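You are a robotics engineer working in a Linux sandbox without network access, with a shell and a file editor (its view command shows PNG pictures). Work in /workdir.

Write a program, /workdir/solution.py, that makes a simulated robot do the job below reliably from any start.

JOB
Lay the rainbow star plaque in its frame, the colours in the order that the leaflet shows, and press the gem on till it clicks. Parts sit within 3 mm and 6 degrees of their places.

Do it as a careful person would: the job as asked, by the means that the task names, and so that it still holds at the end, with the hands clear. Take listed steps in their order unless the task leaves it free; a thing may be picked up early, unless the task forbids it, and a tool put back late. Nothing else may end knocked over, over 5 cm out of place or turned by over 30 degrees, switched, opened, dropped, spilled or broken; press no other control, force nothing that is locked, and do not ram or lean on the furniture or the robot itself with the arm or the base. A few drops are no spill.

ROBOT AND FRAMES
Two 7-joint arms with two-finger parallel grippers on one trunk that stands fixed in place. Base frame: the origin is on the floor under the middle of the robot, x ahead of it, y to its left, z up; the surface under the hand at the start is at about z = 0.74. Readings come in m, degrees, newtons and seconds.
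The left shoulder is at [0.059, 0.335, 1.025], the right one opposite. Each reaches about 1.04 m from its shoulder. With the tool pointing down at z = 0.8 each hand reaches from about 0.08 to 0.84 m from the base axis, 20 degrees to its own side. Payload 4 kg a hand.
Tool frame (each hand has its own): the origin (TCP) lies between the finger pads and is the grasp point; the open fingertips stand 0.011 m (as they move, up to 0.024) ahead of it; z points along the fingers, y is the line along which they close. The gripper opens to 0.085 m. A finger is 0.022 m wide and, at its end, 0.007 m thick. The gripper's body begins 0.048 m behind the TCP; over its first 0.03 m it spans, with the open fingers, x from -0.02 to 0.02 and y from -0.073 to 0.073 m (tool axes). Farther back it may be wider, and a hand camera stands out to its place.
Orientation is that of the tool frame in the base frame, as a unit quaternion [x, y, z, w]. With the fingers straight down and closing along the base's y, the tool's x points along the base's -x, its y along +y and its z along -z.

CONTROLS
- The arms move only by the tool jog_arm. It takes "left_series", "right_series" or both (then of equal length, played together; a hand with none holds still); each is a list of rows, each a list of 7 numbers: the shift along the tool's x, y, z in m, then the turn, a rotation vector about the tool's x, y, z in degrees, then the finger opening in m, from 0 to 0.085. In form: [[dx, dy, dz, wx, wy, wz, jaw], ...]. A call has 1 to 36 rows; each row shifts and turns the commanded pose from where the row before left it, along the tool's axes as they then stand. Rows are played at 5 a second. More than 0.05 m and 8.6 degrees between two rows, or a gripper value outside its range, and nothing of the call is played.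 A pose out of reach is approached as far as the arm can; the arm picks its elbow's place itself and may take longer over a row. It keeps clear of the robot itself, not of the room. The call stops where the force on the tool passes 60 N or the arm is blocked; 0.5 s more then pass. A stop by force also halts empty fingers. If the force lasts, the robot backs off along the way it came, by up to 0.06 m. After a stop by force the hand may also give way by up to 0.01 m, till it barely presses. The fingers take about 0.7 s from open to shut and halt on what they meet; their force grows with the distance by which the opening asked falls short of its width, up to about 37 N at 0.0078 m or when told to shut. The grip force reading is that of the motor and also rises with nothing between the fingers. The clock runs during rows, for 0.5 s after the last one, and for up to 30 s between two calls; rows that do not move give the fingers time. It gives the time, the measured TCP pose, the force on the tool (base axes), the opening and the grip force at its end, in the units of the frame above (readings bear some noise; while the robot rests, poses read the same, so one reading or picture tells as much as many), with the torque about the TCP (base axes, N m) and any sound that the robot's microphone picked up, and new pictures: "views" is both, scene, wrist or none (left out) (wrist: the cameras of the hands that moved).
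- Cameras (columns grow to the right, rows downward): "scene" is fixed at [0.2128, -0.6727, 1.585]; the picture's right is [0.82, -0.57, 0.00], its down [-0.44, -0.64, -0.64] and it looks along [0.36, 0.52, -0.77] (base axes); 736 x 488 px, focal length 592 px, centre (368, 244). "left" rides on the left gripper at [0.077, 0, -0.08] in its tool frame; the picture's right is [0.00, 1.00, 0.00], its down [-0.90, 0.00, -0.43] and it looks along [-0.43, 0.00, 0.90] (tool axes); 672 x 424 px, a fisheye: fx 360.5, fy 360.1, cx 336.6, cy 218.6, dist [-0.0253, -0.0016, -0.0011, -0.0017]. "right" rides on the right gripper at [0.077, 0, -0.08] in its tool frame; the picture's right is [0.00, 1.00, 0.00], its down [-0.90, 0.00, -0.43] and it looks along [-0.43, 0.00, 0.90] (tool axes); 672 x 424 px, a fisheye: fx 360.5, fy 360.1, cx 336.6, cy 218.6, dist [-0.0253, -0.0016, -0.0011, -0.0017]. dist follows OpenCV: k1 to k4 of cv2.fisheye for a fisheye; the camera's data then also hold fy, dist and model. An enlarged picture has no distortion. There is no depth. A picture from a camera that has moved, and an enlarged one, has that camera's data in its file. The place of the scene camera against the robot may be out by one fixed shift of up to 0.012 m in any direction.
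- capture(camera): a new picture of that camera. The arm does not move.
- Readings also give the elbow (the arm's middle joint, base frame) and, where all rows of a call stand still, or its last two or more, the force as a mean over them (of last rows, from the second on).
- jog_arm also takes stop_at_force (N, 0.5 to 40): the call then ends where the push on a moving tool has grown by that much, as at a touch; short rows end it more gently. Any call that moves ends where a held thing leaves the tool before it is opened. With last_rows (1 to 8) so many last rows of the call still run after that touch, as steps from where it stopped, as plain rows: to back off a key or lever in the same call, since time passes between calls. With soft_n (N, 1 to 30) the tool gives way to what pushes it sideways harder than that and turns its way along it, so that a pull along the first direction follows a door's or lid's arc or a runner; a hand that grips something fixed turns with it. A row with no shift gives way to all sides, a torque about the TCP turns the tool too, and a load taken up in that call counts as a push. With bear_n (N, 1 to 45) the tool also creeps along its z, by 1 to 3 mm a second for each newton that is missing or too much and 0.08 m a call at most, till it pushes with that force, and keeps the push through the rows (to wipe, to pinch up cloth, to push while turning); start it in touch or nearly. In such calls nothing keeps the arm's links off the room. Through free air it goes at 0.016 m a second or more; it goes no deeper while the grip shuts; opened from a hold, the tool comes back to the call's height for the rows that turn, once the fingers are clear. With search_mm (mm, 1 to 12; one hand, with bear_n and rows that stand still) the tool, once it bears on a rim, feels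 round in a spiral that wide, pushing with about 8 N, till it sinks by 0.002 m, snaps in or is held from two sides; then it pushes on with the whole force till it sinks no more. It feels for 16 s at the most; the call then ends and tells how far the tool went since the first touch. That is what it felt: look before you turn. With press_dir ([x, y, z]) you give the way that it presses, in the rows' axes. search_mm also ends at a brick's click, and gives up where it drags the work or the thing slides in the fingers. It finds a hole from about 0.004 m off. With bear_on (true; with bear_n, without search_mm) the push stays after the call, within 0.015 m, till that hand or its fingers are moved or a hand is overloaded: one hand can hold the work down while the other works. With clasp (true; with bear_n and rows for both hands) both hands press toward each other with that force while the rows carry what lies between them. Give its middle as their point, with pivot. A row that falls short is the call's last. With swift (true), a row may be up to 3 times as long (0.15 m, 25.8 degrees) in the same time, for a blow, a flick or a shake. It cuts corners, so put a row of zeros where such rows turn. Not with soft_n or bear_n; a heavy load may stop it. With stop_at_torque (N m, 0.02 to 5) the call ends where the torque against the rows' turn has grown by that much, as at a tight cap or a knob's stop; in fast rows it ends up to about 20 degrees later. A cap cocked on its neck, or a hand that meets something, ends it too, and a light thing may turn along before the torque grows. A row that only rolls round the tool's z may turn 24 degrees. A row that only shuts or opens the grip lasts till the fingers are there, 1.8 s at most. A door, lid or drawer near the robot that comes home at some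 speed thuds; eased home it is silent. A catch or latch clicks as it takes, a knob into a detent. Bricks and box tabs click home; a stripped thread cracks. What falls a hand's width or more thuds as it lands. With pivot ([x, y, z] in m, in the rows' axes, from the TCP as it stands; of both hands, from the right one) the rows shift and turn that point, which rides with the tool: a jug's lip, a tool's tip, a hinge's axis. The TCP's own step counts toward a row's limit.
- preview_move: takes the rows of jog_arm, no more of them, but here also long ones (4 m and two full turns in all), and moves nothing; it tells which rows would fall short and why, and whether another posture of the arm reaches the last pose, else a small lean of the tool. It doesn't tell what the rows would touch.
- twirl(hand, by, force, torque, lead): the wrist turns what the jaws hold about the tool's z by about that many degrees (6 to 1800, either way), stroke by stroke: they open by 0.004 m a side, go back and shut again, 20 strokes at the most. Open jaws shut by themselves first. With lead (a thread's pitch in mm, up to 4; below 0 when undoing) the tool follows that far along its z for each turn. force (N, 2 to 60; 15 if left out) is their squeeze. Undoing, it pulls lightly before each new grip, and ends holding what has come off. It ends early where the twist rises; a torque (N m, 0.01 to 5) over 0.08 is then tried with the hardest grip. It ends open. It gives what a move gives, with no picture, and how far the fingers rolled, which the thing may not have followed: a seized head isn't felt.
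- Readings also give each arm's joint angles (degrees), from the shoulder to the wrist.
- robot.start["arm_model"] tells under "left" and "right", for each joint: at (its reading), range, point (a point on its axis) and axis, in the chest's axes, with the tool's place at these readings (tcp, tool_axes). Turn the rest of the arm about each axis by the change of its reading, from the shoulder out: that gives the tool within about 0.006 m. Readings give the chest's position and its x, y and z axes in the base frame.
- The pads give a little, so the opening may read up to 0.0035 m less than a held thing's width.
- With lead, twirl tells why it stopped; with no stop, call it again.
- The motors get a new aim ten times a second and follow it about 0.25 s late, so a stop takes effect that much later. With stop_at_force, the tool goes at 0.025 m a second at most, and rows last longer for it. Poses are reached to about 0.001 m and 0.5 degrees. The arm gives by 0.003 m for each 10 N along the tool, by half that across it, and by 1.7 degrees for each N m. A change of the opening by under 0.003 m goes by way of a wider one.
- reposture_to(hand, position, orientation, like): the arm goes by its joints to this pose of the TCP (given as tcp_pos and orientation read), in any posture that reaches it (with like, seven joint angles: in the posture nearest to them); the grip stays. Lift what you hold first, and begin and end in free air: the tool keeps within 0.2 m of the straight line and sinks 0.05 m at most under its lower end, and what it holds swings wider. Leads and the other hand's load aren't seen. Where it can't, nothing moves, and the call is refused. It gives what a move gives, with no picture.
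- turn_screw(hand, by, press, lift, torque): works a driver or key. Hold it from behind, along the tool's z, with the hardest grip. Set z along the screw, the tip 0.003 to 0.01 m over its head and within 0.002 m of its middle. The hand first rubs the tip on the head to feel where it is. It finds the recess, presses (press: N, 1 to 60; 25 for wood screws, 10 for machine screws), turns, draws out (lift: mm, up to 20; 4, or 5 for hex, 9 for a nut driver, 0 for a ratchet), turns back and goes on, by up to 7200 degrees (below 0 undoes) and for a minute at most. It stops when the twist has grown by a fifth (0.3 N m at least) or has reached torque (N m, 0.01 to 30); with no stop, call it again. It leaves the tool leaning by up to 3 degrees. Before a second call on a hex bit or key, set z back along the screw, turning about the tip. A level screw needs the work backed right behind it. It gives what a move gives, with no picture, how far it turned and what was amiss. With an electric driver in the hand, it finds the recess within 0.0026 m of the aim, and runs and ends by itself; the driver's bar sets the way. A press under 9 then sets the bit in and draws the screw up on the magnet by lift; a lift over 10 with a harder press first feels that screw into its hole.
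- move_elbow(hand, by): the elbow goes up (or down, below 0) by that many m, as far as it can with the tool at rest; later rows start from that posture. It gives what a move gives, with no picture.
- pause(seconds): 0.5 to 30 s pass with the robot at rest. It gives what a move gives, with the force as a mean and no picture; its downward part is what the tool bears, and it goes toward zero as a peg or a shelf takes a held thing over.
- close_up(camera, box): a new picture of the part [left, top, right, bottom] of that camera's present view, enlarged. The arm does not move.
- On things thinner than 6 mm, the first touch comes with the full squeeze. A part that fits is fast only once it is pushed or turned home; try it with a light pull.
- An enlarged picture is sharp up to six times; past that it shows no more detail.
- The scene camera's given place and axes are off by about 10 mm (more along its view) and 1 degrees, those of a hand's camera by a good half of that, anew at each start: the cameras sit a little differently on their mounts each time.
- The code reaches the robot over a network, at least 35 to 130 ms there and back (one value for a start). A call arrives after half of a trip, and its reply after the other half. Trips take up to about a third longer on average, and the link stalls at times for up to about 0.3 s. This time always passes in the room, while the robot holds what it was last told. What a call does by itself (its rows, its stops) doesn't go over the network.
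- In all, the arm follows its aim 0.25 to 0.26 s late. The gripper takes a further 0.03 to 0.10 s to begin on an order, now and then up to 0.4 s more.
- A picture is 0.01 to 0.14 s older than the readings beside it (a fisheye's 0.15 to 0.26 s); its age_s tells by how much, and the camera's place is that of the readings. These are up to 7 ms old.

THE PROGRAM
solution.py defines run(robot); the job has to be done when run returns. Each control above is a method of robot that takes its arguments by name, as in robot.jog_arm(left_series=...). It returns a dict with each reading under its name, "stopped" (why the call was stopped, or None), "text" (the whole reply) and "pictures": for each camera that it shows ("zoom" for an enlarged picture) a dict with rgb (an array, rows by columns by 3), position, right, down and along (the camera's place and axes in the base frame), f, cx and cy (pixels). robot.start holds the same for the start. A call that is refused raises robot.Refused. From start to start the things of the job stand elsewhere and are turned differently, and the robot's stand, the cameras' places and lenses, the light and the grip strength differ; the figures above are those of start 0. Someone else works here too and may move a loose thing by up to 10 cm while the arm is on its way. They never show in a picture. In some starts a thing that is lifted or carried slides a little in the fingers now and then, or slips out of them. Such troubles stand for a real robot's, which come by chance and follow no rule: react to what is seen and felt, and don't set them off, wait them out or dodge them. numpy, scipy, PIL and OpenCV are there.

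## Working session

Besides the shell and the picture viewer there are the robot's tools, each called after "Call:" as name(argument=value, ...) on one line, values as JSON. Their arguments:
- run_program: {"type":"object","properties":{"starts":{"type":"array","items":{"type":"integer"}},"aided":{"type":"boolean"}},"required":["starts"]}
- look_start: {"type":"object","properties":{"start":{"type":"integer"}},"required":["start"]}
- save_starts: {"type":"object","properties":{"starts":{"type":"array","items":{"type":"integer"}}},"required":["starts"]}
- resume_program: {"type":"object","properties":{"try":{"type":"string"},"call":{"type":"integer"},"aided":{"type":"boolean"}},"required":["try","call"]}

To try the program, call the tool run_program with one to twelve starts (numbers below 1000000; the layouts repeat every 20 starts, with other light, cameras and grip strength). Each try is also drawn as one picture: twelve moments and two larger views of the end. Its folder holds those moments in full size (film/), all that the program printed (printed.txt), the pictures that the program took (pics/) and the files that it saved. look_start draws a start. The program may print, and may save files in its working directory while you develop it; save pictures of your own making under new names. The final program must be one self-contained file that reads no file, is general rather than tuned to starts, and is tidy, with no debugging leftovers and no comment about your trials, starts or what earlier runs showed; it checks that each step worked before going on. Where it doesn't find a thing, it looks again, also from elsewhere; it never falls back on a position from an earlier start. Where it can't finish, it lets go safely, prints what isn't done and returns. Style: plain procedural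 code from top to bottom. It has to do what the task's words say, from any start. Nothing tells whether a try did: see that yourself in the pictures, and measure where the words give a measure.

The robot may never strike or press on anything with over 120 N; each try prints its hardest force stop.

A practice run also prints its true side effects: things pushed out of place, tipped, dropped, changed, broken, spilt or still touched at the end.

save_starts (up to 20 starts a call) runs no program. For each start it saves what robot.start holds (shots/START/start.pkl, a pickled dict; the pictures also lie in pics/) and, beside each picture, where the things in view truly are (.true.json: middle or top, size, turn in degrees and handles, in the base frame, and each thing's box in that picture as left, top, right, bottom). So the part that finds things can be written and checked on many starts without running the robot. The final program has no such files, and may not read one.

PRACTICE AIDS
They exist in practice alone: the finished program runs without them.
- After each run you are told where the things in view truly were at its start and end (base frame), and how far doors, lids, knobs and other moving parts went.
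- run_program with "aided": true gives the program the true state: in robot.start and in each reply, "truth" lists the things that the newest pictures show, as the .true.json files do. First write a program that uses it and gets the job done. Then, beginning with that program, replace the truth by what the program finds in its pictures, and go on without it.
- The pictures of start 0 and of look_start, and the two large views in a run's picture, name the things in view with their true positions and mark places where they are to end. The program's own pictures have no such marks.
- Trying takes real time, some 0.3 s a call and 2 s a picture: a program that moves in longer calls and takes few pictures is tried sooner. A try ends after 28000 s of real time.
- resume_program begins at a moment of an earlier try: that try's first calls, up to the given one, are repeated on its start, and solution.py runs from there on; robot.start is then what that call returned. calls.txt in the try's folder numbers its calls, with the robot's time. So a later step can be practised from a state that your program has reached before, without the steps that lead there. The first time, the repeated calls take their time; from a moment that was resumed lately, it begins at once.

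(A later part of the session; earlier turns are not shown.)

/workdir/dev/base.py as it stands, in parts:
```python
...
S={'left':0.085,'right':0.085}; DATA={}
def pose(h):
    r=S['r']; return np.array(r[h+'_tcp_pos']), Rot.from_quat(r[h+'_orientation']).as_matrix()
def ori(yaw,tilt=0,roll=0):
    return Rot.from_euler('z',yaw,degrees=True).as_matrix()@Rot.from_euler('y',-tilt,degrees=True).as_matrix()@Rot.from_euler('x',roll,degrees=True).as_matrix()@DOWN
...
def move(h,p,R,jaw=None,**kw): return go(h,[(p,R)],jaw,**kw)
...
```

Call:
run_program(starts=[0])

```text
start 0: the program ran to its end; ended at 177 s after 118 calls; force stops 0; side effects: none; picture: runs/006_start0/film.png
truly, at the start (base frame, m): plaque frame middle [0.614, -0.08, 0.759], turned -90.0 degrees; low diamond tile middle [0.378, 0.112, 0.746], turned 110.0 degrees; tall diamond tile middle [0.634, 0.117, 0.75], turned 165.0 degrees; low diamond tile middle [0.371, 0.211, 0.746], turned 114.0 degrees; tall diamond tile middle [0.414, -0.237, 0.75], turned -107.0 degrees; low diamond tile middle [0.5, 0.09, 0.746], turned -125.0 degrees; tall diamond tile middle [0.387, 0.038, 0.75], turned 6.0 degrees; low diamond tile middle [0.453, -0.148, 0.746], turned 112.0 degrees; tall diamond tile middle [0.756, -0.373, 0.75], turned 51.0 degrees; low diamond tile middle [0.514, -0.245, 0.746], turned -28.0 degrees; tall diamond tile middle [0.531, 0.193, 0.75], turned 6.0 degrees; low diamond tile middle [0.538, -0.339, 0.746], turned 30.0 degrees; tall diamond tile middle [0.699, -0.282, 0.75], turned -33.0 degrees; centre gem middle [0.453, -0.439, 0.748], turned -142.0 degrees; faceted bead middle [0.509, 0.324, 0.76], turned -90.0 degrees; large bead middle [0.559, 0.324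, 0.763], turned -90.0 degrees
truly, at the end (base frame, m): plaque frame middle [0.614, -0.08, 0.759], turned -90.0 degrees; low diamond tile middle [0.378, 0.112, 0.746], turned 110.0 degrees; tall diamond tile middle [0.634, 0.117, 0.75], turned 165.0 degrees; low diamond tile middle [0.371, 0.211, 0.746], turned 114.0 degrees; tall diamond tile middle [0.414, -0.237, 0.75], turned -107.0 degrees; low diamond tile middle [0.5, 0.09, 0.746], turned -125.0 degrees; tall diamond tile middle [0.387, 0.038, 0.75], turned 6.0 degrees; low diamond tile middle [0.453, -0.148, 0.746], turned 112.0 degrees; tall diamond tile middle [0.756, -0.373, 0.75], turned 51.0 degrees; low diamond tile middle [0.514, -0.245, 0.746], turned -28.0 degrees; tall diamond tile middle [0.531, 0.193, 0.75], turned 6.0 degrees; low diamond tile middle [0.538, -0.339, 0.746], turned 30.0 degrees; tall diamond tile middle [0.699, -0.282, 0.75], turned -33.0 degrees; centre gem middle [0.453, -0.439, 0.748], turned -142.0 degrees; leaflet middle [0.83, -0.012, 0.873], turned -96.0 degrees; round bead middle [0.509, 0.376, 0.76], turned -90.0 degrees
1013  0.8673] err [-0.8 -1.3 -2.7] [ 0.11 -0.11  0.  ] None F [-0.5, 0.6, -0.5] 0.0344 0.0 t 4.9
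still [(-0.2, 0.0, 0.3), (-0.2, 0.0, 0.2), (-0.2, 0.0, 0.2), (-0.2, 0.0, 0.2)]
tiny [(-0.2, 0.0, 0.2), (-0.2, 0.0, 0.2), (-0.2, 0.0, 0.2), (-0.2, 0.0, 0.2), (-0.2, 0.0, 0.2), (-0.1, 0.0, 0.2)]
x0.2 [(0.1, 0.0, 0.2), (0.3, -0.1, 1.3), (-0.5, 0.7, 2.5), (-0.3, 0.7, 2.5), (-0.1, 0.6, 2.5), (0.5, 0.5, 3.4), (0.6, 0.4, 3.4), (0.8, 0.4, 3.4), (1.0, 0.4, 3.4), (0.3, 1.2, 2.4), (0.5, 1.2, 2.4), (0.7, 1.2, 2.4)]
y0.2 [(0.3, 0.3, 2.6), (0.3, 0.1, 2.5), (0.7, 0.5, 2.2), (0.8, 0.3, 2.3), (0.6, 1.7, 2.4), (0.6, 1.5, 2.5), (0.6, 1.2, 2.5), (0.6, 1.1, 2.5), (0.6, 0.8, 2.5), (0.9, 1.5, 2.4), (1.0, 1.3, 2.5), (1.0, 1.1, 2.5)]
z1 [(1.0, 1.1, 2.5), (1.1, 1.1, 3.6), (0.4, 1.5, 3.5), (-0.1, 0.6, 3.4), (-0.2, 0.9, 3.3), (0.6, 0.3, 4.3), (0.8, 0.3, 4.1), (0.1, 1.0, 3.7), (0.8, 2.0, 4.1), (1.2, 1.3, 3.2), (1.2, 1.4, 3.2), (1.1, 1.3, 3.2)]
z-1 [(0.4, 0.5, 3.3), (0.5, 0.4, 3.3), (0.4, 1.8, 3.3), (1.3, 1.3, 3.5), (0.7, 0.3, 3.5), (1.0, 1.3, 3.7), (0.7, 1.2, 3.7), (0.5, 0.3, 3.7), (-0.4, 0.8, 2.7), (-0.5, 0.8, 2.8), (0.5, 0.2, 1.8), (-0.5, 0.9, 2.8)]
z+-6 [(-0.4, 0.5, 2.1), (-0.2, 0.9, 2.5), (0.5, -0.0, 2.2), (-0.2, 0.3, 2.7), (0.2, 1.1, 1.8), (0.7, 0.2, 2.5), (1.3, 1.6, 2.7), (1.2, 1.6, 2.8), (0.7, 1.2, 2.1), (0.4, 1.6, 1.9)]
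z+-6 slow [(1.5, 0.6, 2.6), (-0.0, 0.1, 2.7), (0.1, 0.5, 2.0), (0.1, 0.5, 2.1), (0.9, 0.8, 3.3), (0.8, 0.1, 2.3), (0.9, 1.1, 2.9), (0.1, -0.0, 3.1), (-0.4, 0.4, 3.4), (1.3, 0.5, 2.6)]
z+-6 saf [(0.2, -0.2, 2.9), (0.3, -0.1, 2.1), (0.6, 0.2, 1.8), (0.4, 0.1, 2.2), (0.4, 0.2, 2.1), (0.9, 1.1, 3.2), (0.4, 0.5, 2.8), (-0.4, 1.1, 1.6), (-0.4, 1.2, 2.4), (-0.6, 2.1, 2.4)]
z+-6 long still [(0.5, 1.1, 3.0), (0.3, 1.2, 3.1), (1.0, 1.9, 3.2), (0.6, 1.1, 2.9), (0.6, 1.5, 2.7), (1.0, 2.0, 2.2), (0.4, 2.5, 2.1), (1.0, 1.4, 2.9)]
rz [(0.9, 1.4, 2.9, 0.0, 0.0, 0.0), (1.0, 1.4, 2.9, 0.0, 0.0, 0.0), (1.0, 1.4, 3.0, 0.0, -0.0, 0.5), (0.5, 2.1, 2.8, 0.0, -0.0, 0.5), (0.5, 2.0, 2.8, 0.0, -0.0, 0.5), (0.5, 2.1, 2.8, 0.0, -0.0, 0.5), (1.1, 1.5, 2.6, 0.0, -0.0, 0.5), (0.6, 0.7, 2.9, 0.0, -0.0, 1.0), (0.5, 0.7, 3.7, 0.0, -0.0, 1.0), (1.5, 0.1, 2.7, 0.0, -0.0, 1.0), (1.5, 0.1, 2.8, 0.0, -0.0, 1.0), (0.6, 0.5, 2.7, 0.0, -0.0, 1.0)]
rx [(0.2, 0.8, 1.7, 0.0, -0.0, 1.0), (0.4, 0.9, 2.9, 0.0, -0.0, 1.0), (0.4, 0.9, 2.8, 0.0, -0.0, 1.0), (0.4, 1.0, 2.7, 0.5, 0.3, 1.0), (0.4, 1.0, 2.8, 0.5, 0.3, 1.0), (0.4, 1.0, 2.8, 0.5, 0.3, 1.0), (0.4, 1.0, 2.8, 0.5, 0.3, 1.0), (0.4, 1.1, 2.9, 0.7, -0.1, 1.0)]
```

```bash
cd /workdir; cat runs/006_start0/printed.txt
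```

```text
 left [0.4002 0.4199 1.0477] err [ 0.2 -0.1 -2.3] [0. 0. 0.] None F [-0.5, -0.1, -0.2] 0.0851 0.1 t 2.4
 right [ 0.5792 -0.1013  0.8673] err [-0.8 -1.3 -2.7] [ 0.11 -0.11  0.  ] None F [-0.5, 0.6, -0.5] 0.0344 0.0 t 4.9
still [(-0.2, 0.0, 0.3), (-0.2, 0.0, 0.2), (-0.2, 0.0, 0.2), (-0.2, 0.0, 0.2)]
tiny [(-0.2, 0.0, 0.2), (-0.2, 0.0, 0.2), (-0.2, 0.0, 0.2), (-0.2, 0.0, 0.2), (-0.2, 0.0, 0.2), (-0.1, 0.0, 0.2)]
x0.2 [(0.1, 0.0, 0.2), (0.3, -0.1, 1.3), (-0.5, 0.7, 2.5), (-0.3, 0.7, 2.5), (-0.1, 0.6, 2.5), (0.5, 0.5, 3.4), (0.6, 0.4, 3.4), (0.8, 0.4, 3.4), (1.0, 0.4, 3.4), (0.3, 1.2, 2.4), (0.5, 1.2, 2.4), (0.7, 1.2, 2.4)]
y0.2 [(0.3, 0.3, 2.6), (0.3, 0.1, 2.5), (0.7, 0.5, 2.2), (0.8, 0.3, 2.3), (0.6, 1.7, 2.4), (0.6, 1.5, 2.5), (0.6, 1.2, 2.5), (0.6, 1.1, 2.5), (0.6, 0.8, 2.5), (0.9, 1.5, 2.4), (1.0, 1.3, 2.5), (1.0, 1.1, 2.5)]
z1 [(1.0, 1.1, 2.5), (1.1, 1.1, 3.6), (0.4, 1.5, 3.5), (-0.1, 0.6, 3.4), (-0.2, 0.9, 3.3), (0.6, 0.3, 4.3), (0.8, 0.3, 4.1), (0.1, 1.0, 3.7), (0.8, 2.0, 4.1), (1.2, 1.3, 3.2), (1.2, 1.4, 3.2), (1.1, 1.3, 3.2)]
z-1 [(0.4, 0.5, 3.3), (0.5, 0.4, 3.3), (0.4, 1.8, 3.3), (1.3, 1.3, 3.5), (0.7, 0.3, 3.5), (1.0, 1.3, 3.7), (0.7, 1.2, 3.7), (0.5, 0.3, 3.7), (-0.4, 0.8, 2.7), (-0.5, 0.8, 2.8), (0.5, 0.2, 1.8), (-0.5, 0.9, 2.8)]
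z+-6 [(-0.4, 0.5, 2.1), (-0.2, 0.9, 2.5), (0.5, -0.0, 2.2), (-0.2, 0.3, 2.7), (0.2, 1.1, 1.8), (0.7, 0.2, 2.5), (1.3, 1.6, 2.7), (1.2, 1.6, 2.8), (0.7, 1.2, 2.1), (0.4, 1.6, 1.9)]
z+-6 slow [(1.5, 0.6, 2.6), (-0.0, 0.1, 2.7), (0.1, 0.5, 2.0), (0.1, 0.5, 2.1), (0.9, 0.8, 3.3), (0.8, 0.1, 2.3), (0.9, 1.1, 2.9), (0.1, -0.0, 3.1), (-0.4, 0.4, 3.4), (1.3, 0.5, 2.6)]
z+-6 saf [(0.2, -0.2, 2.9), (0.3, -0.1, 2.1), (0.6, 0.2, 1.8), (0.4, 0.1, 2.2), (0.4, 0.2, 2.1), (0.9, 1.1, 3.2), (0.4, 0.5, 2.8), (-0.4, 1.1, 1.6), (-0.4, 1.2, 2.4), (-0.6, 2.1, 2.4)]
z+-6 long still [(0.5, 1.1, 3.0), (0.3, 1.2, 3.1), (1.0, 1.9, 3.2), (0.6, 1.1, 2.9), (0.6, 1.5, 2.7), (1.0, 2.0, 2.2), (0.4, 2.5, 2.1), (1.0, 1.4, 2.9)]
rz [(0.9, 1.4, 2.9, 0.0, 0.0, 0.0), (1.0, 1.4, 2.9, 0.0, 0.0, 0.0), (1.0, 1.4, 3.0, 0.0, -0.0, 0.5), (0.5, 2.1, 2.8, 0.0, -0.0, 0.5), (0.5, 2.0, 2.8, 0.0, -0.0, 0.5), (0.5, 2.1, 2.8, 0.0, -0.0, 0.5), (1.1, 1.5, 2.6, 0.0, -0.0, 0.5), (0.6, 0.7, 2.9, 0.0, -0.0, 1.0), (0.5, 0.7, 3.7, 0.0, -0.0, 1.0), (1.5, 0.1, 2.7, 0.0, -0.0, 1.0), (1.5, 0.1, 2.8, 0.0, -0.0, 1.0), (0.6, 0.5, 2.7, 0.0, -0.0, 1.0)]
rx [(0.2, 0.8, 1.7, 0.0, -0.0, 1.0), (0.4, 0.9, 2.9, 0.0, -0.0, 1.0), (0.4, 0.9, 2.8, 0.0, -0.0, 1.0), (0.4, 1.0, 2.7, 0.5, 0.3, 1.0), (0.4, 1.0, 2.8, 0.5, 0.3, 1.0), (0.4, 1.0, 2.8, 0.5, 0.3, 1.0), (0.4, 1.0, 2.8, 0.5, 0.3, 1.0), (0.4, 1.1, 2.9, 0.7, -0.1, 1.0)]
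```

```bash
cd /workdir; cat > dev/tilemeas.py <<'EOF'
import numpy as np, pickle, cv2
from scipy.spatial.transform import Rotation as Rot
from scipy.ndimage import map_coordinates
import matplotlib; matplotlib.use('Agg'); import matplotlib.pyplot as plt
D=pickle.load(open('runs/005_start0/data.pkl','rb'))
Rc=np.array([[0,1,0],[-0.9028,0,-0.43],[-0.43,0,0.9028]]).T
c=np.array([0.85,-5.22,-3.16,0.32,-6.3,-0.69])/1000
fig,ax=plt.subplots(1,3,figsize=(21,8))
for a,(n,ctr,yaw,z) in zip(ax,[('w0',(0.514,-0.245),-28,0.753),('w1',(0.514,-0.245),-28,0.753),('w9',(0.612,-0.145),0,0.763)]):
    h,r,p=D[n]; R=np.array([p['right'],p['down'],p['along']]).T
    o=np.array(r[h+'_tcp_pos'])+R@Rc.T@[0.077,0,-0.08]+R@c[:3]; R=R@Rot.from_rotvec(c[3:]).as_matrix()
    u,v=np.meshgrid(np.arange(-30,30,.1),np.arange(-40,40,.1)); Y=np.radians(yaw)
    X=np.stack([ctr[0]+(v*np.cos(Y)-u*np.sin(Y))/1000,ctr[1]+(v*np.sin(Y)+u*np.cos(Y))/1000,0*u+z],-1)
    q=(X-o)@R; P=q[...,:2]/q[...,2:]*p['f']+[p['cx'],p['cy']]
    im=cv2.remap(p['rgb'],P[...,0].astype('f4'),P[...,1].astype('f4'),cv2.INTER_CUBIC)
    a.imshow(im,extent=(-30,30,40,-40)); a.plot([0,20,0,-20,0],[34.64,0,-34.64,0,34.64],'r',lw=.5)
plt.tight_layout(); plt.savefig('pics/m.png',dpi=90)
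EOF
python3 dev/tilemeas.py
cat > dev/explore5.py <<'EOF'
def run(robot):
    S['r']=robot.start; S['robot']=robot
    T={}
    def note(r):
        for t in r.get('truth',[]): T[(t['name'],tuple(t['centre']))]=t
    note(robot.start)
    F=np.array([t for t in T.values() if t['name']=='plaque frame'][0]['centre'])
    def snap(h,name):
        r=robot.capture(camera=h); note(r); DATA[name]=(h,{k:v for k,v in S['r'].items() if k!='pictures'},r['pictures'][h])
    for h,s in (('left',1),('right',-1)):
        move(h,[0.45,0.28*s,1.12],ori(0,-4),still=3)
    for h,s in (('left',1),('right',-1)):
        snap(h,h+'A')
    for h,s in (('left',1),('right',-1)):
        move(h,[0.58,0.22*s,1.10],ori(0,5),0.0,still=3); snap(h,h+'B')
        move(h,[0.38,0.42*s,1.05],ori(15*s),0.085)
    for h,s in (('left',1),('right',-1)):
        for k,(yaw,tilt,d) in enumerate([(0,25,0.26),(-30,10,0.21),(20,0,0.19),(75,0,0.21),(30,20,0.2)]):
            R=ori(yaw*s,tilt)
            p=np.array([F[0],F[1],0.755])-R@(np.array([0.077,0,-0.08])+np.array([-0.43,0,0.903])*d)
            if k==0: p+=[0.06,0,0.05]
            move(h,p,R,still=3)
            r=robot.close_up(camera=h,box=[124,0,548,424]); note(r)
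            DATA[h+str(k)]=(h,{k:v for k,v in S['r'].items() if k!='pictures'},r['pictures']['zoom'])
        move(h,[0.38,0.42*s,1.05],ori(15*s),0.085)
    pickle.dump((DATA,list(T.values())),open('data.pkl','wb'))
EOF
cat dev/base.py dev/explore5.py > solution.py
```

```text
Traceback (most recent call last):
  File "/workdir/dev/tilemeas.py", line 4, in <module>
    import matplotlib; matplotlib.use('Agg'); import matplotlib.pyplot as plt
    ^^^^^^^^^^^^^^^^^
ModuleNotFoundError: No module named 'matplotlib'
```

View /workdir/pics/m.png

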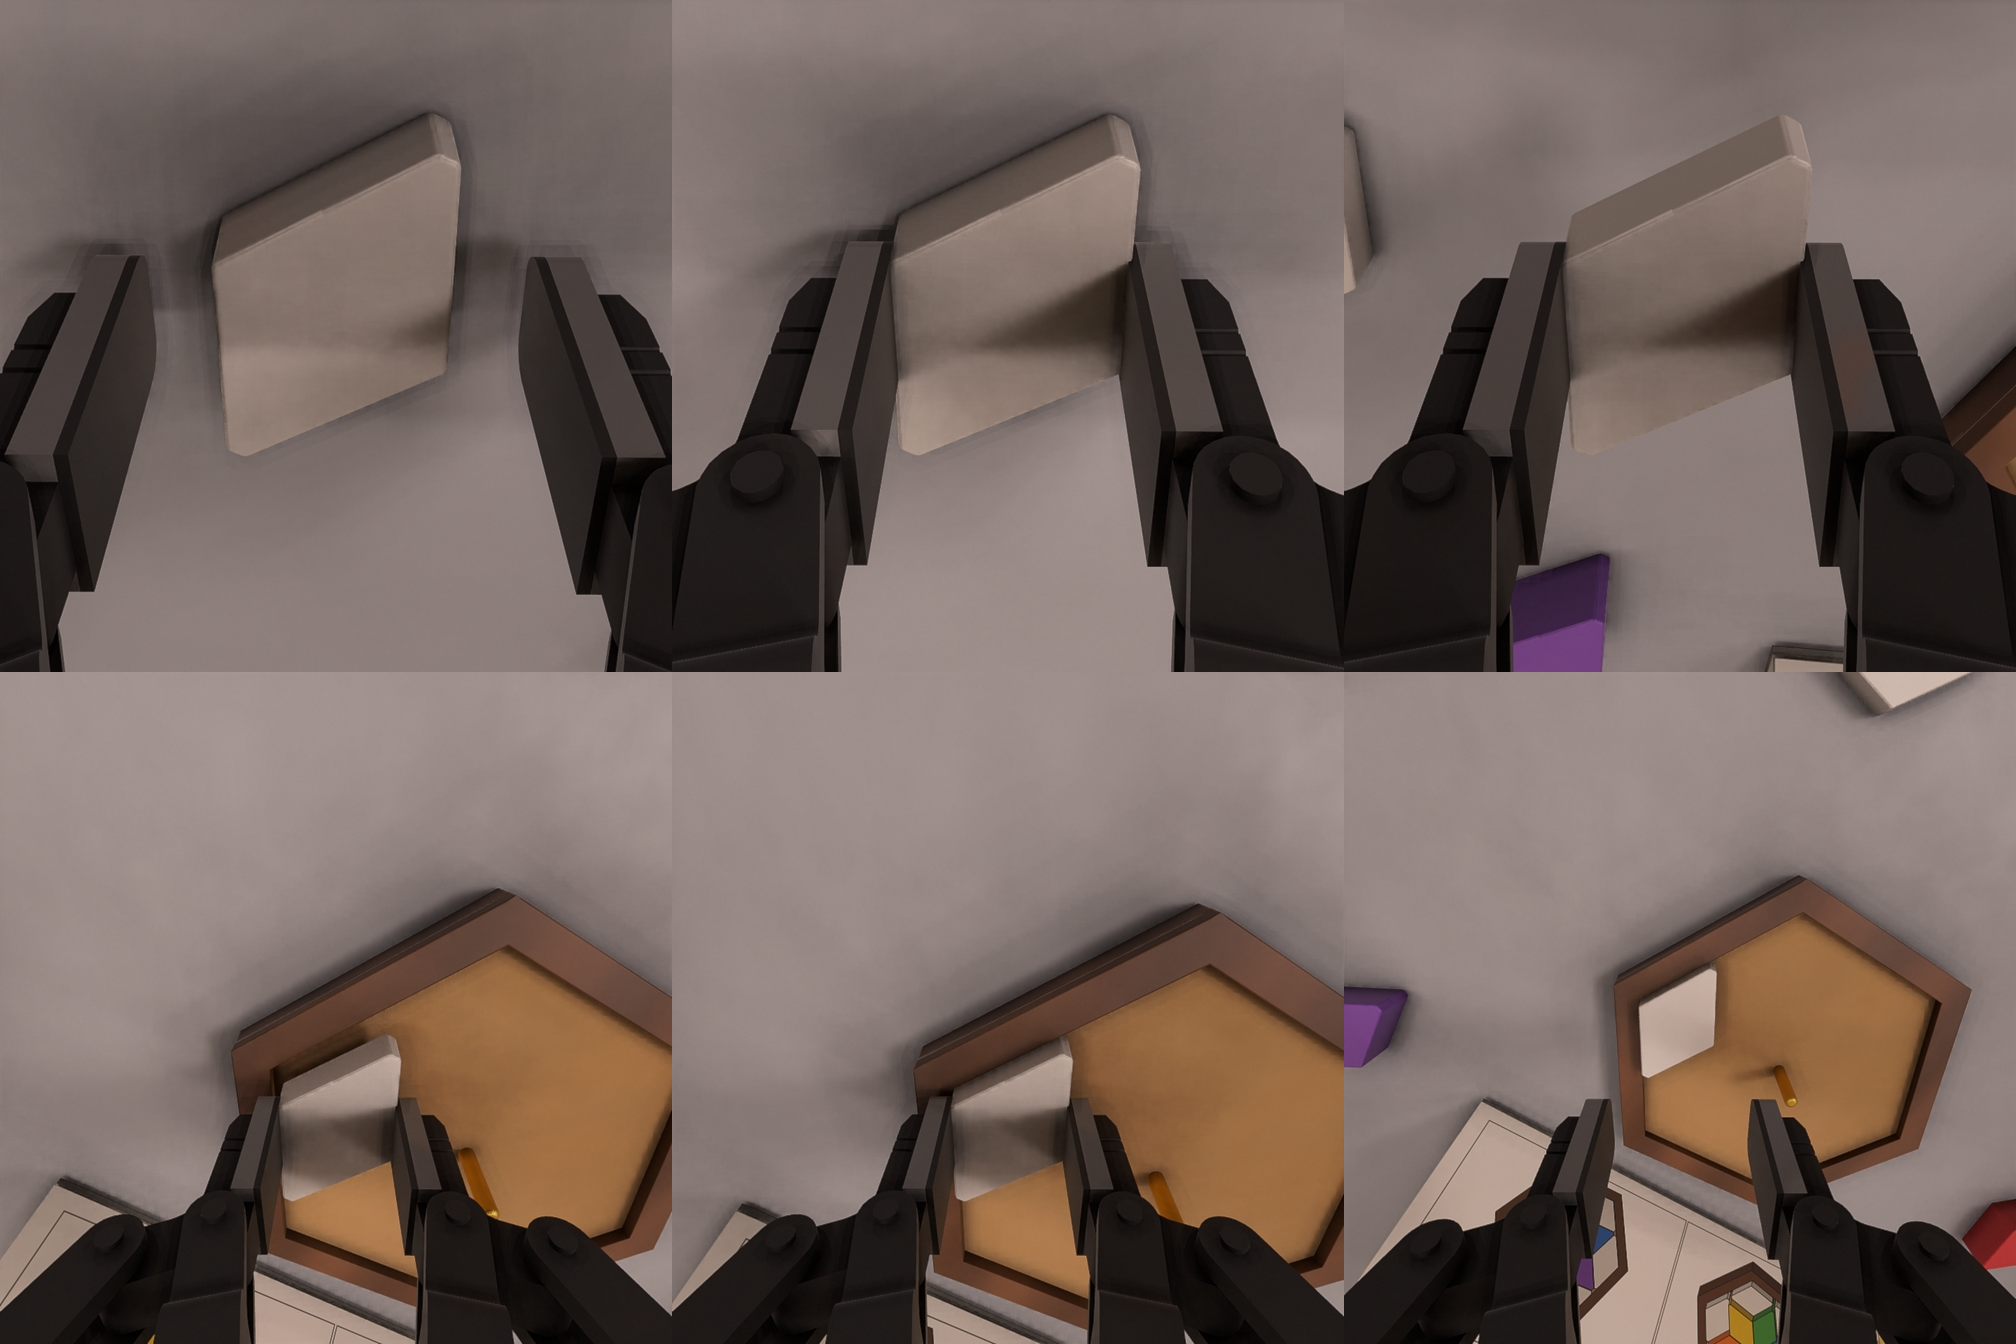

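```bash
cd /workdir; python3 - <<'EOF'
s=open('dev/tilemeas.py').read()
s=s.replace("import matplotlib; matplotlib.use('Agg'); import matplotlib.pyplot as plt\n","").replace("fig,ax=plt.subplots(1,3,figsize=(21,8))","ax=[0,1,2];out=[]")
s=s[:s.index("    a.imshow")]+"""    g=im[...,2].astype(float)
    for ang in (60,120,240,300):
        nn=np.array([np.sin(np.radians(ang)),np.cos(np.radians(ang))]); t=np.array([nn[1],-nn[0]])
        d=np.arange(14,20,.05); mid=np.array([np.sign(nn[0])*10,np.sign(nn[1])*17.3]); s0=mid@t
        P=d[:,None,None]*nn+(s0+np.arange(-10,10,.2))[None,:,None]*t
        pr=np.gradient(map_coordinates(g,[(P[...,1]+40)*10,(P[...,0]+30)*10],order=1).mean(1))
        print(n,ang,round(d[np.argmin(pr)],2),round(pr.min(),1))
    cv2.polylines(im,[((np.array([[0,34.64],[20,0],[0,-34.64],[-20,0]])+[30,40])*10).astype(int)],True,(255,0,0),1); out.append(im)
cv2.imwrite('pics/m.png',np.hstack(out)[...,::-1])
"""
open('dev/tilemeas.py','w').write(s)
EOF
python3 dev/tilemeas.py
```

```text
w0 60 16.7 -4.3
w0 120 16.6 -12.5
w0 240 17.3 -7.0
w0 300 17.55 -8.4
w1 60 16.55 -5.5
w1 120 16.65 -11.1
w1 240 17.55 -6.3
w1 300 17.1 -6.0
w9 60 16.55 -6.6
w9 120 16.55 -9.5
w9 240 17.35 -6.9
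w9 300 17.35 -8.5
```

View /workdir/pics/m.png

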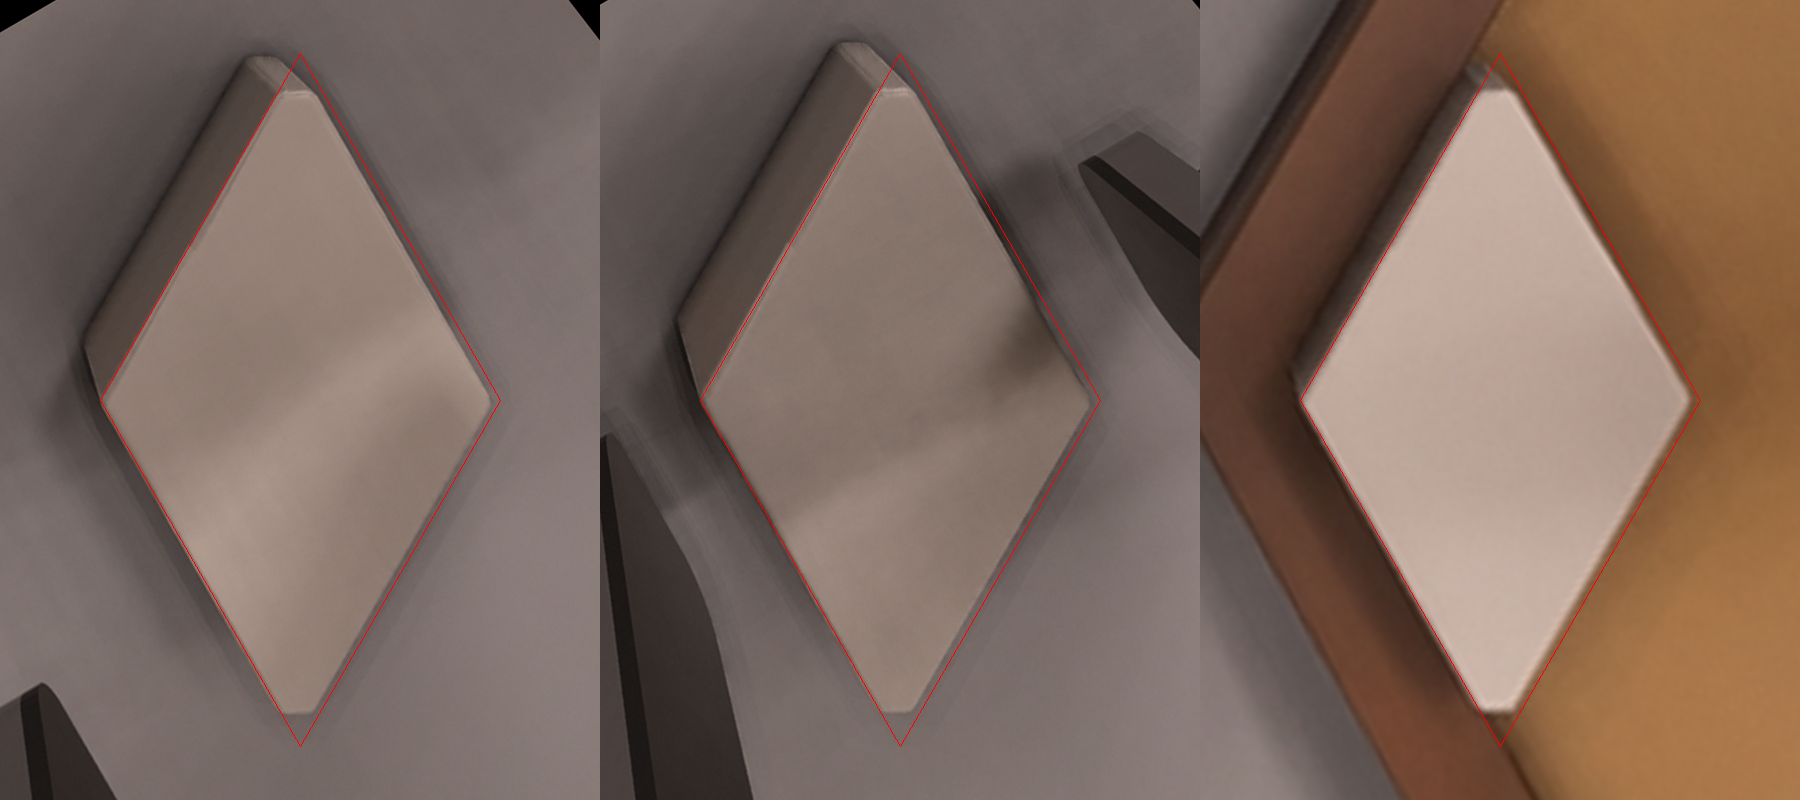

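Call:
run_program(starts=[21,25,27,28,29,32,34,35,38,39], aided=true)

```text
start 21: the program ran to its end; ended at 50 s after 32 calls; force stops 0; side effects: none; picture: runs/007_start21/film.png
truly, at the start (base frame, m): plaque frame middle [0.674, -0.04, 0.759], turned 83.0 degrees; low diamond tile middle [0.478, 0.204, 0.746], turned 129.0 degrees; tall diamond tile middle [0.712, 0.161, 0.75], turned 90.0 degrees; low diamond tile middle [0.489, -0.067, 0.746], turned 38.0 degrees; tall diamond tile middle [0.633, -0.286, 0.75], turned -141.0 degrees; low diamond tile middle [0.492, 0.028, 0.746], turned -74.0 degrees; tall diamond tile middle [0.592, 0.223, 0.75], turned 15.0 degrees; low diamond tile middle [0.518, -0.233, 0.746], turned 84.0 degrees; tall diamond tile middle [0.735, -0.262, 0.75], turned 123.0 degrees; low diamond tile middle [0.645, -0.208, 0.746], turned -13.0 degrees; tall diamond tile middle [0.752, 0.249, 0.75], turned -130.0 degrees; low diamond tile middle [0.506, -0.381, 0.746], turned -171.0 degrees; tall diamond tile middle [0.482, -0.152, 0.75], turned -7.0 degrees; centre gem middle [0.578, -0.401, 0.748], turned -64.0 degrees; faceted bead middle [0.559, 0.374, 0.76], turned -90.0 degrees; large bead middle [0.609, 0.374, 0.763], turned -90.0 degrees
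truly, at the end (base frame, m): plaque frame middle [0.674, -0.04, 0.759], turned 83.0 degrees; low diamond tile middle [0.478, 0.204, 0.746], turned 129.0 degrees; tall diamond tile middle [0.712, 0.161, 0.75], turned 90.0 degrees; low diamond tile middle [0.489, -0.067, 0.746], turned 38.0 degrees; tall diamond tile middle [0.633, -0.286, 0.75], turned -141.0 degrees; low diamond tile middle [0.492, 0.028, 0.746], turned -74.0 degrees; tall diamond tile middle [0.592, 0.223, 0.75], turned 15.0 degrees; low diamond tile middle [0.518, -0.233, 0.746], turned 84.0 degrees; tall diamond tile middle [0.735, -0.262, 0.75], turned 123.0 degrees; low diamond tile middle [0.645, -0.208, 0.746], turned -13.0 degrees; tall diamond tile middle [0.752, 0.249, 0.75], turned -130.0 degrees; low diamond tile middle [0.506, -0.381, 0.746], turned -171.0 degrees; tall diamond tile middle [0.482, -0.152, 0.75], turned -7.0 degrees; centre gem middle [0.578, -0.401, 0.748], turned -64.0 degrees; round bead middle [0.559, 0.426, 0.76], turned -90.0 degrees; faceted bead middle [0.559, 0.374, 0.76], turned -90.0 degrees
 left [0.4494 0.2802 1.12  ] err [-0.6  0.2  0. ] [-0.12 -0.22 -0.11] None F [-0.4, 0.1, 0.3] 0.0851 0.1 t 1.8
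 right [ 0.4495 -0.2797  1.1205] err [-0.5  0.3  0.5] [ 0.23 -0.1  -0.01] None F [0.2, 0.0, -0.1] 0.0851 0.1 t 3.6
 left [0.5808 0.2214 1.0998] err [ 0.8  1.4 -0.2] [-0.    0.3   0.11] None F [-0.5, 0.1, -0.4] 0.0 19.5 t 5.9
 left [0.3807 0.4185 1.0499] err [ 0.7 -1.5 -0.1] [ 0.26 -0.2  -0.18] None F [0.3, -0.2, 0.4] 0.0851 0.2 t 8.7
 right [ 0.5802 -0.2205  1.0989] err [ 0.2 -0.5 -1.1] [-0.23  0.3  -0.01] None F [-0.8, 0.1, -0.7] 0.0 19.9 t 10.7
 right [ 0.3797 -0.4199  1.0495] err [-0.3  0.1 -0.5] [-0.23  0.03  0.18] None F [-0.6, 0.7, -0.6] 0.085 0.1 t 13.4
 left [ 0.6371 -0.0386  0.9312] err [0.05 1.4  0.63] [ 0.   -0.07  0.  ] None F [0.0, 0.8, 0.1] 0.0851 0.0 t 17.4
 left [ 0.6468 -0.0241  0.8608] err [ 0.63 -0.17  0.15] [-0.21 -0.16 -0.03] None F [-0.9, 0.3, -0.2] 0.0851 0.0 t 19.7
 left [ 0.6696 -0.0412  0.8464] err [ 0.02  0.41 -0.17] [-0.06  0.34  0.39] None F [-0.5, -1.3, -1.4] 0.0851 0.0 t 22.4
 left [ 0.6699 -0.0532  0.8646] err [-0.66 -0.35 -0.03] [ 0.05 -0.25 -0.27] None F [0.4, 0.0, -0.3] 0.0851 0.1 t 25.1
 left [ 0.6369 -0.0623  0.8474] err [ 0.02 -0.87  0.95] [0.05 0.09 0.26] None F [0.2, -0.5, 0.0] 0.0851 0.1 t 27.8
 left [0.3807 0.4204 1.0502] err [0.7 0.4 0.2] [-0.1  -0.13 -0.07] None F [0.2, -0.6, -0.3] 0.0851 0.0 t 31.9
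 right [ 0.6378 -0.0402  0.9334] err [ 0.75 -0.2   2.83] [ 0.14 -0.18 -0.09] None F [-0.5, -0.2, -1.2] 0.085 0.0 t 35.5
 right [ 0.6466 -0.0563  0.8599] err [ 0.43 -0.23 -0.75] [ 0.19 -0.05 -0.07] None F [0.6, 0.0, -0.2] 0.085 0.1 t 37.9
 right [ 0.6699 -0.0379  0.8465] err [ 0.32  0.49 -0.07] [-0.13 -0.09 -0.04] None F [0.0, 0.4, -0.8] 0.085 0.0 t 40.6
 right [ 0.6709 -0.0269  0.8649] err [0.34 0.25 0.27] [0.05 0.25 0.11] None F [-0.3, -0.8, -0.4] 0.085 0.1 t 43.3
 right [ 0.6359 -0.0187  0.8466] err [-0.98 -0.13  0.15] [-0.09  0.11 -0.04] None F [0.3, 0.9, 0.0] 0.085 0.1 t 46.0
 right [ 0.3794 -0.4196  1.0492] err [-0.6  0.4 -0.8] [ 0.07 -0.36 -0.06] None F [-0.7, 0.4, 0.0] 0.085 0.2 t 49.7

start 25: the program ran to its end; ended at 47 s after 32 calls; force stops 0; side effects: none; picture: runs/007_start25/film.png
truly, at the start (base frame, m): plaque frame middle [0.664, -0.08, 0.759], turned -90.0 degrees; low diamond tile middle [0.524, -0.043, 0.746], turned 101.0 degrees; tall diamond tile middle [0.712, 0.081, 0.75], turned 98.0 degrees; low diamond tile middle [0.516, 0.096, 0.746], turned -137.0 degrees; tall diamond tile middle [0.428, -0.019, 0.75], turned 19.0 degrees; low diamond tile middle [0.395, 0.109, 0.746], turned 154.0 degrees; tall diamond tile middle [0.626, 0.219, 0.75], turned -103.0 degrees; low diamond tile middle [0.606, -0.323, 0.746], turned 168.0 degrees; tall diamond tile middle [0.779, -0.345, 0.75], turned -93.0 degrees; low diamond tile middle [0.616, 0.071, 0.746], turned 164.0 degrees; tall diamond tile middle [0.711, 0.197, 0.75], turned -3.0 degrees; low diamond tile middle [0.695, -0.243, 0.746], turned 14.0 degrees; tall diamond tile middle [0.521, -0.26, 0.75], turned 170.0 degrees; centre gem middle [0.511, -0.134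, 0.748], turned -140.0 degrees; faceted bead middle [0.559, 0.324, 0.76], turned -90.0 degrees; large bead middle [0.609, 0.324, 0.763], turned -90.0 degrees
truly, at the end (base frame, m): plaque frame middle [0.664, -0.08, 0.759], turned -90.0 degrees; low diamond tile middle [0.524, -0.043, 0.746], turned 101.0 degrees; tall diamond tile middle [0.712, 0.081, 0.75], turned 98.0 degrees; low diamond tile middle [0.516, 0.096, 0.746], turned -137.0 degrees; tall diamond tile middle [0.428, -0.019, 0.75], turned 19.0 degrees; low diamond tile middle [0.395, 0.109, 0.746], turned 154.0 degrees; tall diamond tile middle [0.626, 0.219, 0.75], turned -103.0 degrees; low diamond tile middle [0.606, -0.323, 0.746], turned 168.0 degrees; tall diamond tile middle [0.779, -0.345, 0.75], turned -93.0 degrees; low diamond tile middle [0.616, 0.071, 0.746], turned 164.0 degrees; tall diamond tile middle [0.711, 0.197, 0.75], turned -3.0 degrees; low diamond tile middle [0.695, -0.243, 0.746], turned 14.0 degrees; tall diamond tile middle [0.521, -0.26, 0.75], turned 170.0 degrees; centre gem middle [0.511, -0.134, 0.748], turned -140.0 degrees; round bead middle [0.559, 0.376, 0.76], turned -90.0 degrees; faceted bead middle [0.559, 0.324, 0.76], turned -90.0 degrees
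 left [0.4506 0.2803 1.1183] err [ 0.6  0.3 -1.7] [-0.23  0.01 -0.11] None F [0.3, 0.0, -1.5] 0.0854 0.0 t 2.2
 right [ 0.4513 -0.2798  1.1205] err [1.3 0.2 0.5] [-0.01  0.13 -0.34] None F [-0.5, -0.9, -0.5] 0.085 0.1 t 4.2
 left [0.5791 0.2208 1.0997] err [-0.9  0.8 -0.3] [ 0.34 -0.04  0.01] None F [-0.2, 0.7, -1.0] 0.0 24.7 t 6.3
 left [0.3794 0.4186 1.0536] err [-0.6 -1.4  3.6] [-0.01  0.11 -0.07] None F [0.4, 0.0, 0.7] 0.0855 0.1 t 8.9
 right [ 0.5791 -0.2208  1.1015] err [-0.9 -0.8  1.5] [0.11 0.07 0.12] None F [-0.3, 0.2, -0.7] 0.0002 17.6 t 10.9
 right [ 0.3792 -0.4201  1.0491] err [-0.8 -0.1 -0.9] [-0.03 -0.23  0.07] None F [-0.6, 0.5, -1.2] 0.0853 0.2 t 13.5
 left [ 0.631  -0.0796  0.9323] err [3.95 0.4  1.73] [-0.05 -0.07  0.22] None F [0.4, -0.2, 0.4] 0.0855 0.0 t 17.7
 left [ 0.6358 -0.0631  0.8584] err [-0.37  0.83 -2.25] [-0.25  0.21  0.2 ] None F [1.0, -0.9, 0.3] 0.0855 0.0 t 19.9
 left [ 0.6572 -0.081   0.8468] err [-2.38  0.61  0.23] [-0.19 -0.27 -0.19] None F [0.1, 0.1, 0.2] 0.0855 0.2 t 22.8
 left [ 0.6571 -0.0824  0.8481] err [ -3.46  10.45 -16.53] [ -0.07  -0.5  -51.35] None F [0.1, 0.2, -0.2] 0.0855 0.1 t 23.6
 left [ 0.6271 -0.1004  0.846 ] err [ 0.22  1.03 -0.45] [0.18 0.13 0.17] None F [0.2, -0.3, -0.5] 0.0855 0.0 t 25.8
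 left [0.3801 0.4194 1.048 ] err [ 0.1 -0.6 -2. ] [ 0.    0.   -0.07] None F [-0.1, -0.3, 1.6] 0.0855 0.1 t 30.1
 right [ 0.6274 -0.0793  0.9311] err [0.35 0.7  0.53] [ 0.3   0.04 -0.29] None F [-0.8, -0.7, -0.2] 0.0853 0.1 t 33.6
 right [ 0.6369 -0.0961  0.8609] err [ 0.73 -0.03  0.25] [-0.04  0.25  0.26] None F [-0.1, -0.3, -0.3] 0.0853 0.0 t 35.8
 right [ 0.6587 -0.0777  0.8466] err [-0.88  0.69  0.03] [-0.04 -0.23  0.08] None F [-0.1, 0.4, 0.7] 0.0853 0.0 t 38.5
 right [ 0.6603 -0.0672  0.8646] err [-0.26 -0.05 -0.03] [ 0.07  0.09 -0.05] None F [0.5, 1.1, 0.1] 0.0853 0.1 t 41.1
 right [ 0.6265 -0.0584  0.8467] err [-0.38  0.17  0.25] [-0.01 -0.17 -0.26] None F [-0.3, -0.7, -0.6] 0.0853 0.0 t 43.8
 right [ 0.3828 -0.4208  1.0521] err [ 2.8 -0.8  2.1] [ 0.21 -0.14  0.18] None F [-0.2, 0.1, 0.5] 0.0853 0.1 t 47.5

start 27: the program ran to its end; ended at 45 s after 32 calls; force stops 0; side effects: none; picture: runs/007_start27/film.png
truly, at the start (base frame, m): plaque frame middle [0.664, -0.13, 0.759], turned -90.0 degrees; low diamond tile middle [0.61, 0.025, 0.746], turned -93.0 degrees; tall diamond tile middle [0.36, -0.064, 0.75], turned -127.0 degrees; low diamond tile middle [0.742, 0.01, 0.746], turned -169.0 degrees; tall diamond tile middle [0.607, -0.351, 0.75], turned 80.0 degrees; low diamond tile middle [0.545, 0.128, 0.746], turned 145.0 degrees; tall diamond tile middle [0.706, 0.093, 0.75], turned -65.0 degrees; low diamond tile middle [0.456, -0.166, 0.746], turned -60.0 degrees; tall diamond tile middle [0.516, -0.403, 0.75], turned 164.0 degrees; low diamond tile middle [0.704, -0.296, 0.746], turned 161.0 degrees; tall diamond tile middle [0.804, 0.196, 0.75], turned 136.0 degrees; low diamond tile middle [0.783, -0.381, 0.746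], turned 29.0 degrees; tall diamond tile middle [0.532, -0.251, 0.75], turned -96.0 degrees; centre gem middle [0.547, -0.114, 0.748], turned 109.0 degrees; faceted bead middle [0.559, 0.274, 0.76], turned -90.0 degrees; large bead middle [0.609, 0.274, 0.763], turned -90.0 degrees
truly, at the end (base frame, m): plaque frame middle [0.664, -0.13, 0.759], turned -90.0 degrees; low diamond tile middle [0.61, 0.025, 0.746], turned -93.0 degrees; tall diamond tile middle [0.36, -0.064, 0.75], turned -127.0 degrees; low diamond tile middle [0.742, 0.01, 0.746], turned -169.0 degrees; tall diamond tile middle [0.607, -0.351, 0.75], turned 80.0 degrees; low diamond tile middle [0.545, 0.128, 0.746], turned 145.0 degrees; tall diamond tile middle [0.706, 0.093, 0.75], turned -65.0 degrees; low diamond tile middle [0.456, -0.166, 0.746], turned -60.0 degrees; tall diamond tile middle [0.516, -0.403, 0.75], turned 164.0 degrees; low diamond tile middle [0.704, -0.296, 0.746], turned 161.0 degrees; tall diamond tile middle [0.804, 0.196, 0.75], turned 136.0 degrees; low diamond tile middle [0.783, -0.381, 0.746], turned 29.0 degrees; tall diamond tile middle [0.532, -0.251, 0.75], turned -96.0 degrees; centre gem middle [0.547, -0.114, 0.748], turned 109.0 degrees; end knob middle [0.554, 0.445, 0.747], turned -90.0 degrees; round bead middle [0.559, 0.326, 0.76], turned -90.0 degrees
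 left [0.4517 0.2802 1.1191] err [ 1.7  0.2 -0.9] [-0.12 -0.22 -0.23] None F [-0.4, 0.1, 0.2] 0.085 0.1 t 2.4
 right [ 0.4477 -0.2783  1.1206] err [-2.3  1.7  0.6] [ 0.11 -0.22 -0.12] None F [-0.1, 0.1, -0.5] 0.0852 0.0 t 4.4
 left [0.5799 0.2202 1.0972] err [-0.1  0.2 -2.8] [0.   0.19 0.  ] None F [0.5, 0.0, 0.5] 0.0 25.0 t 6.6
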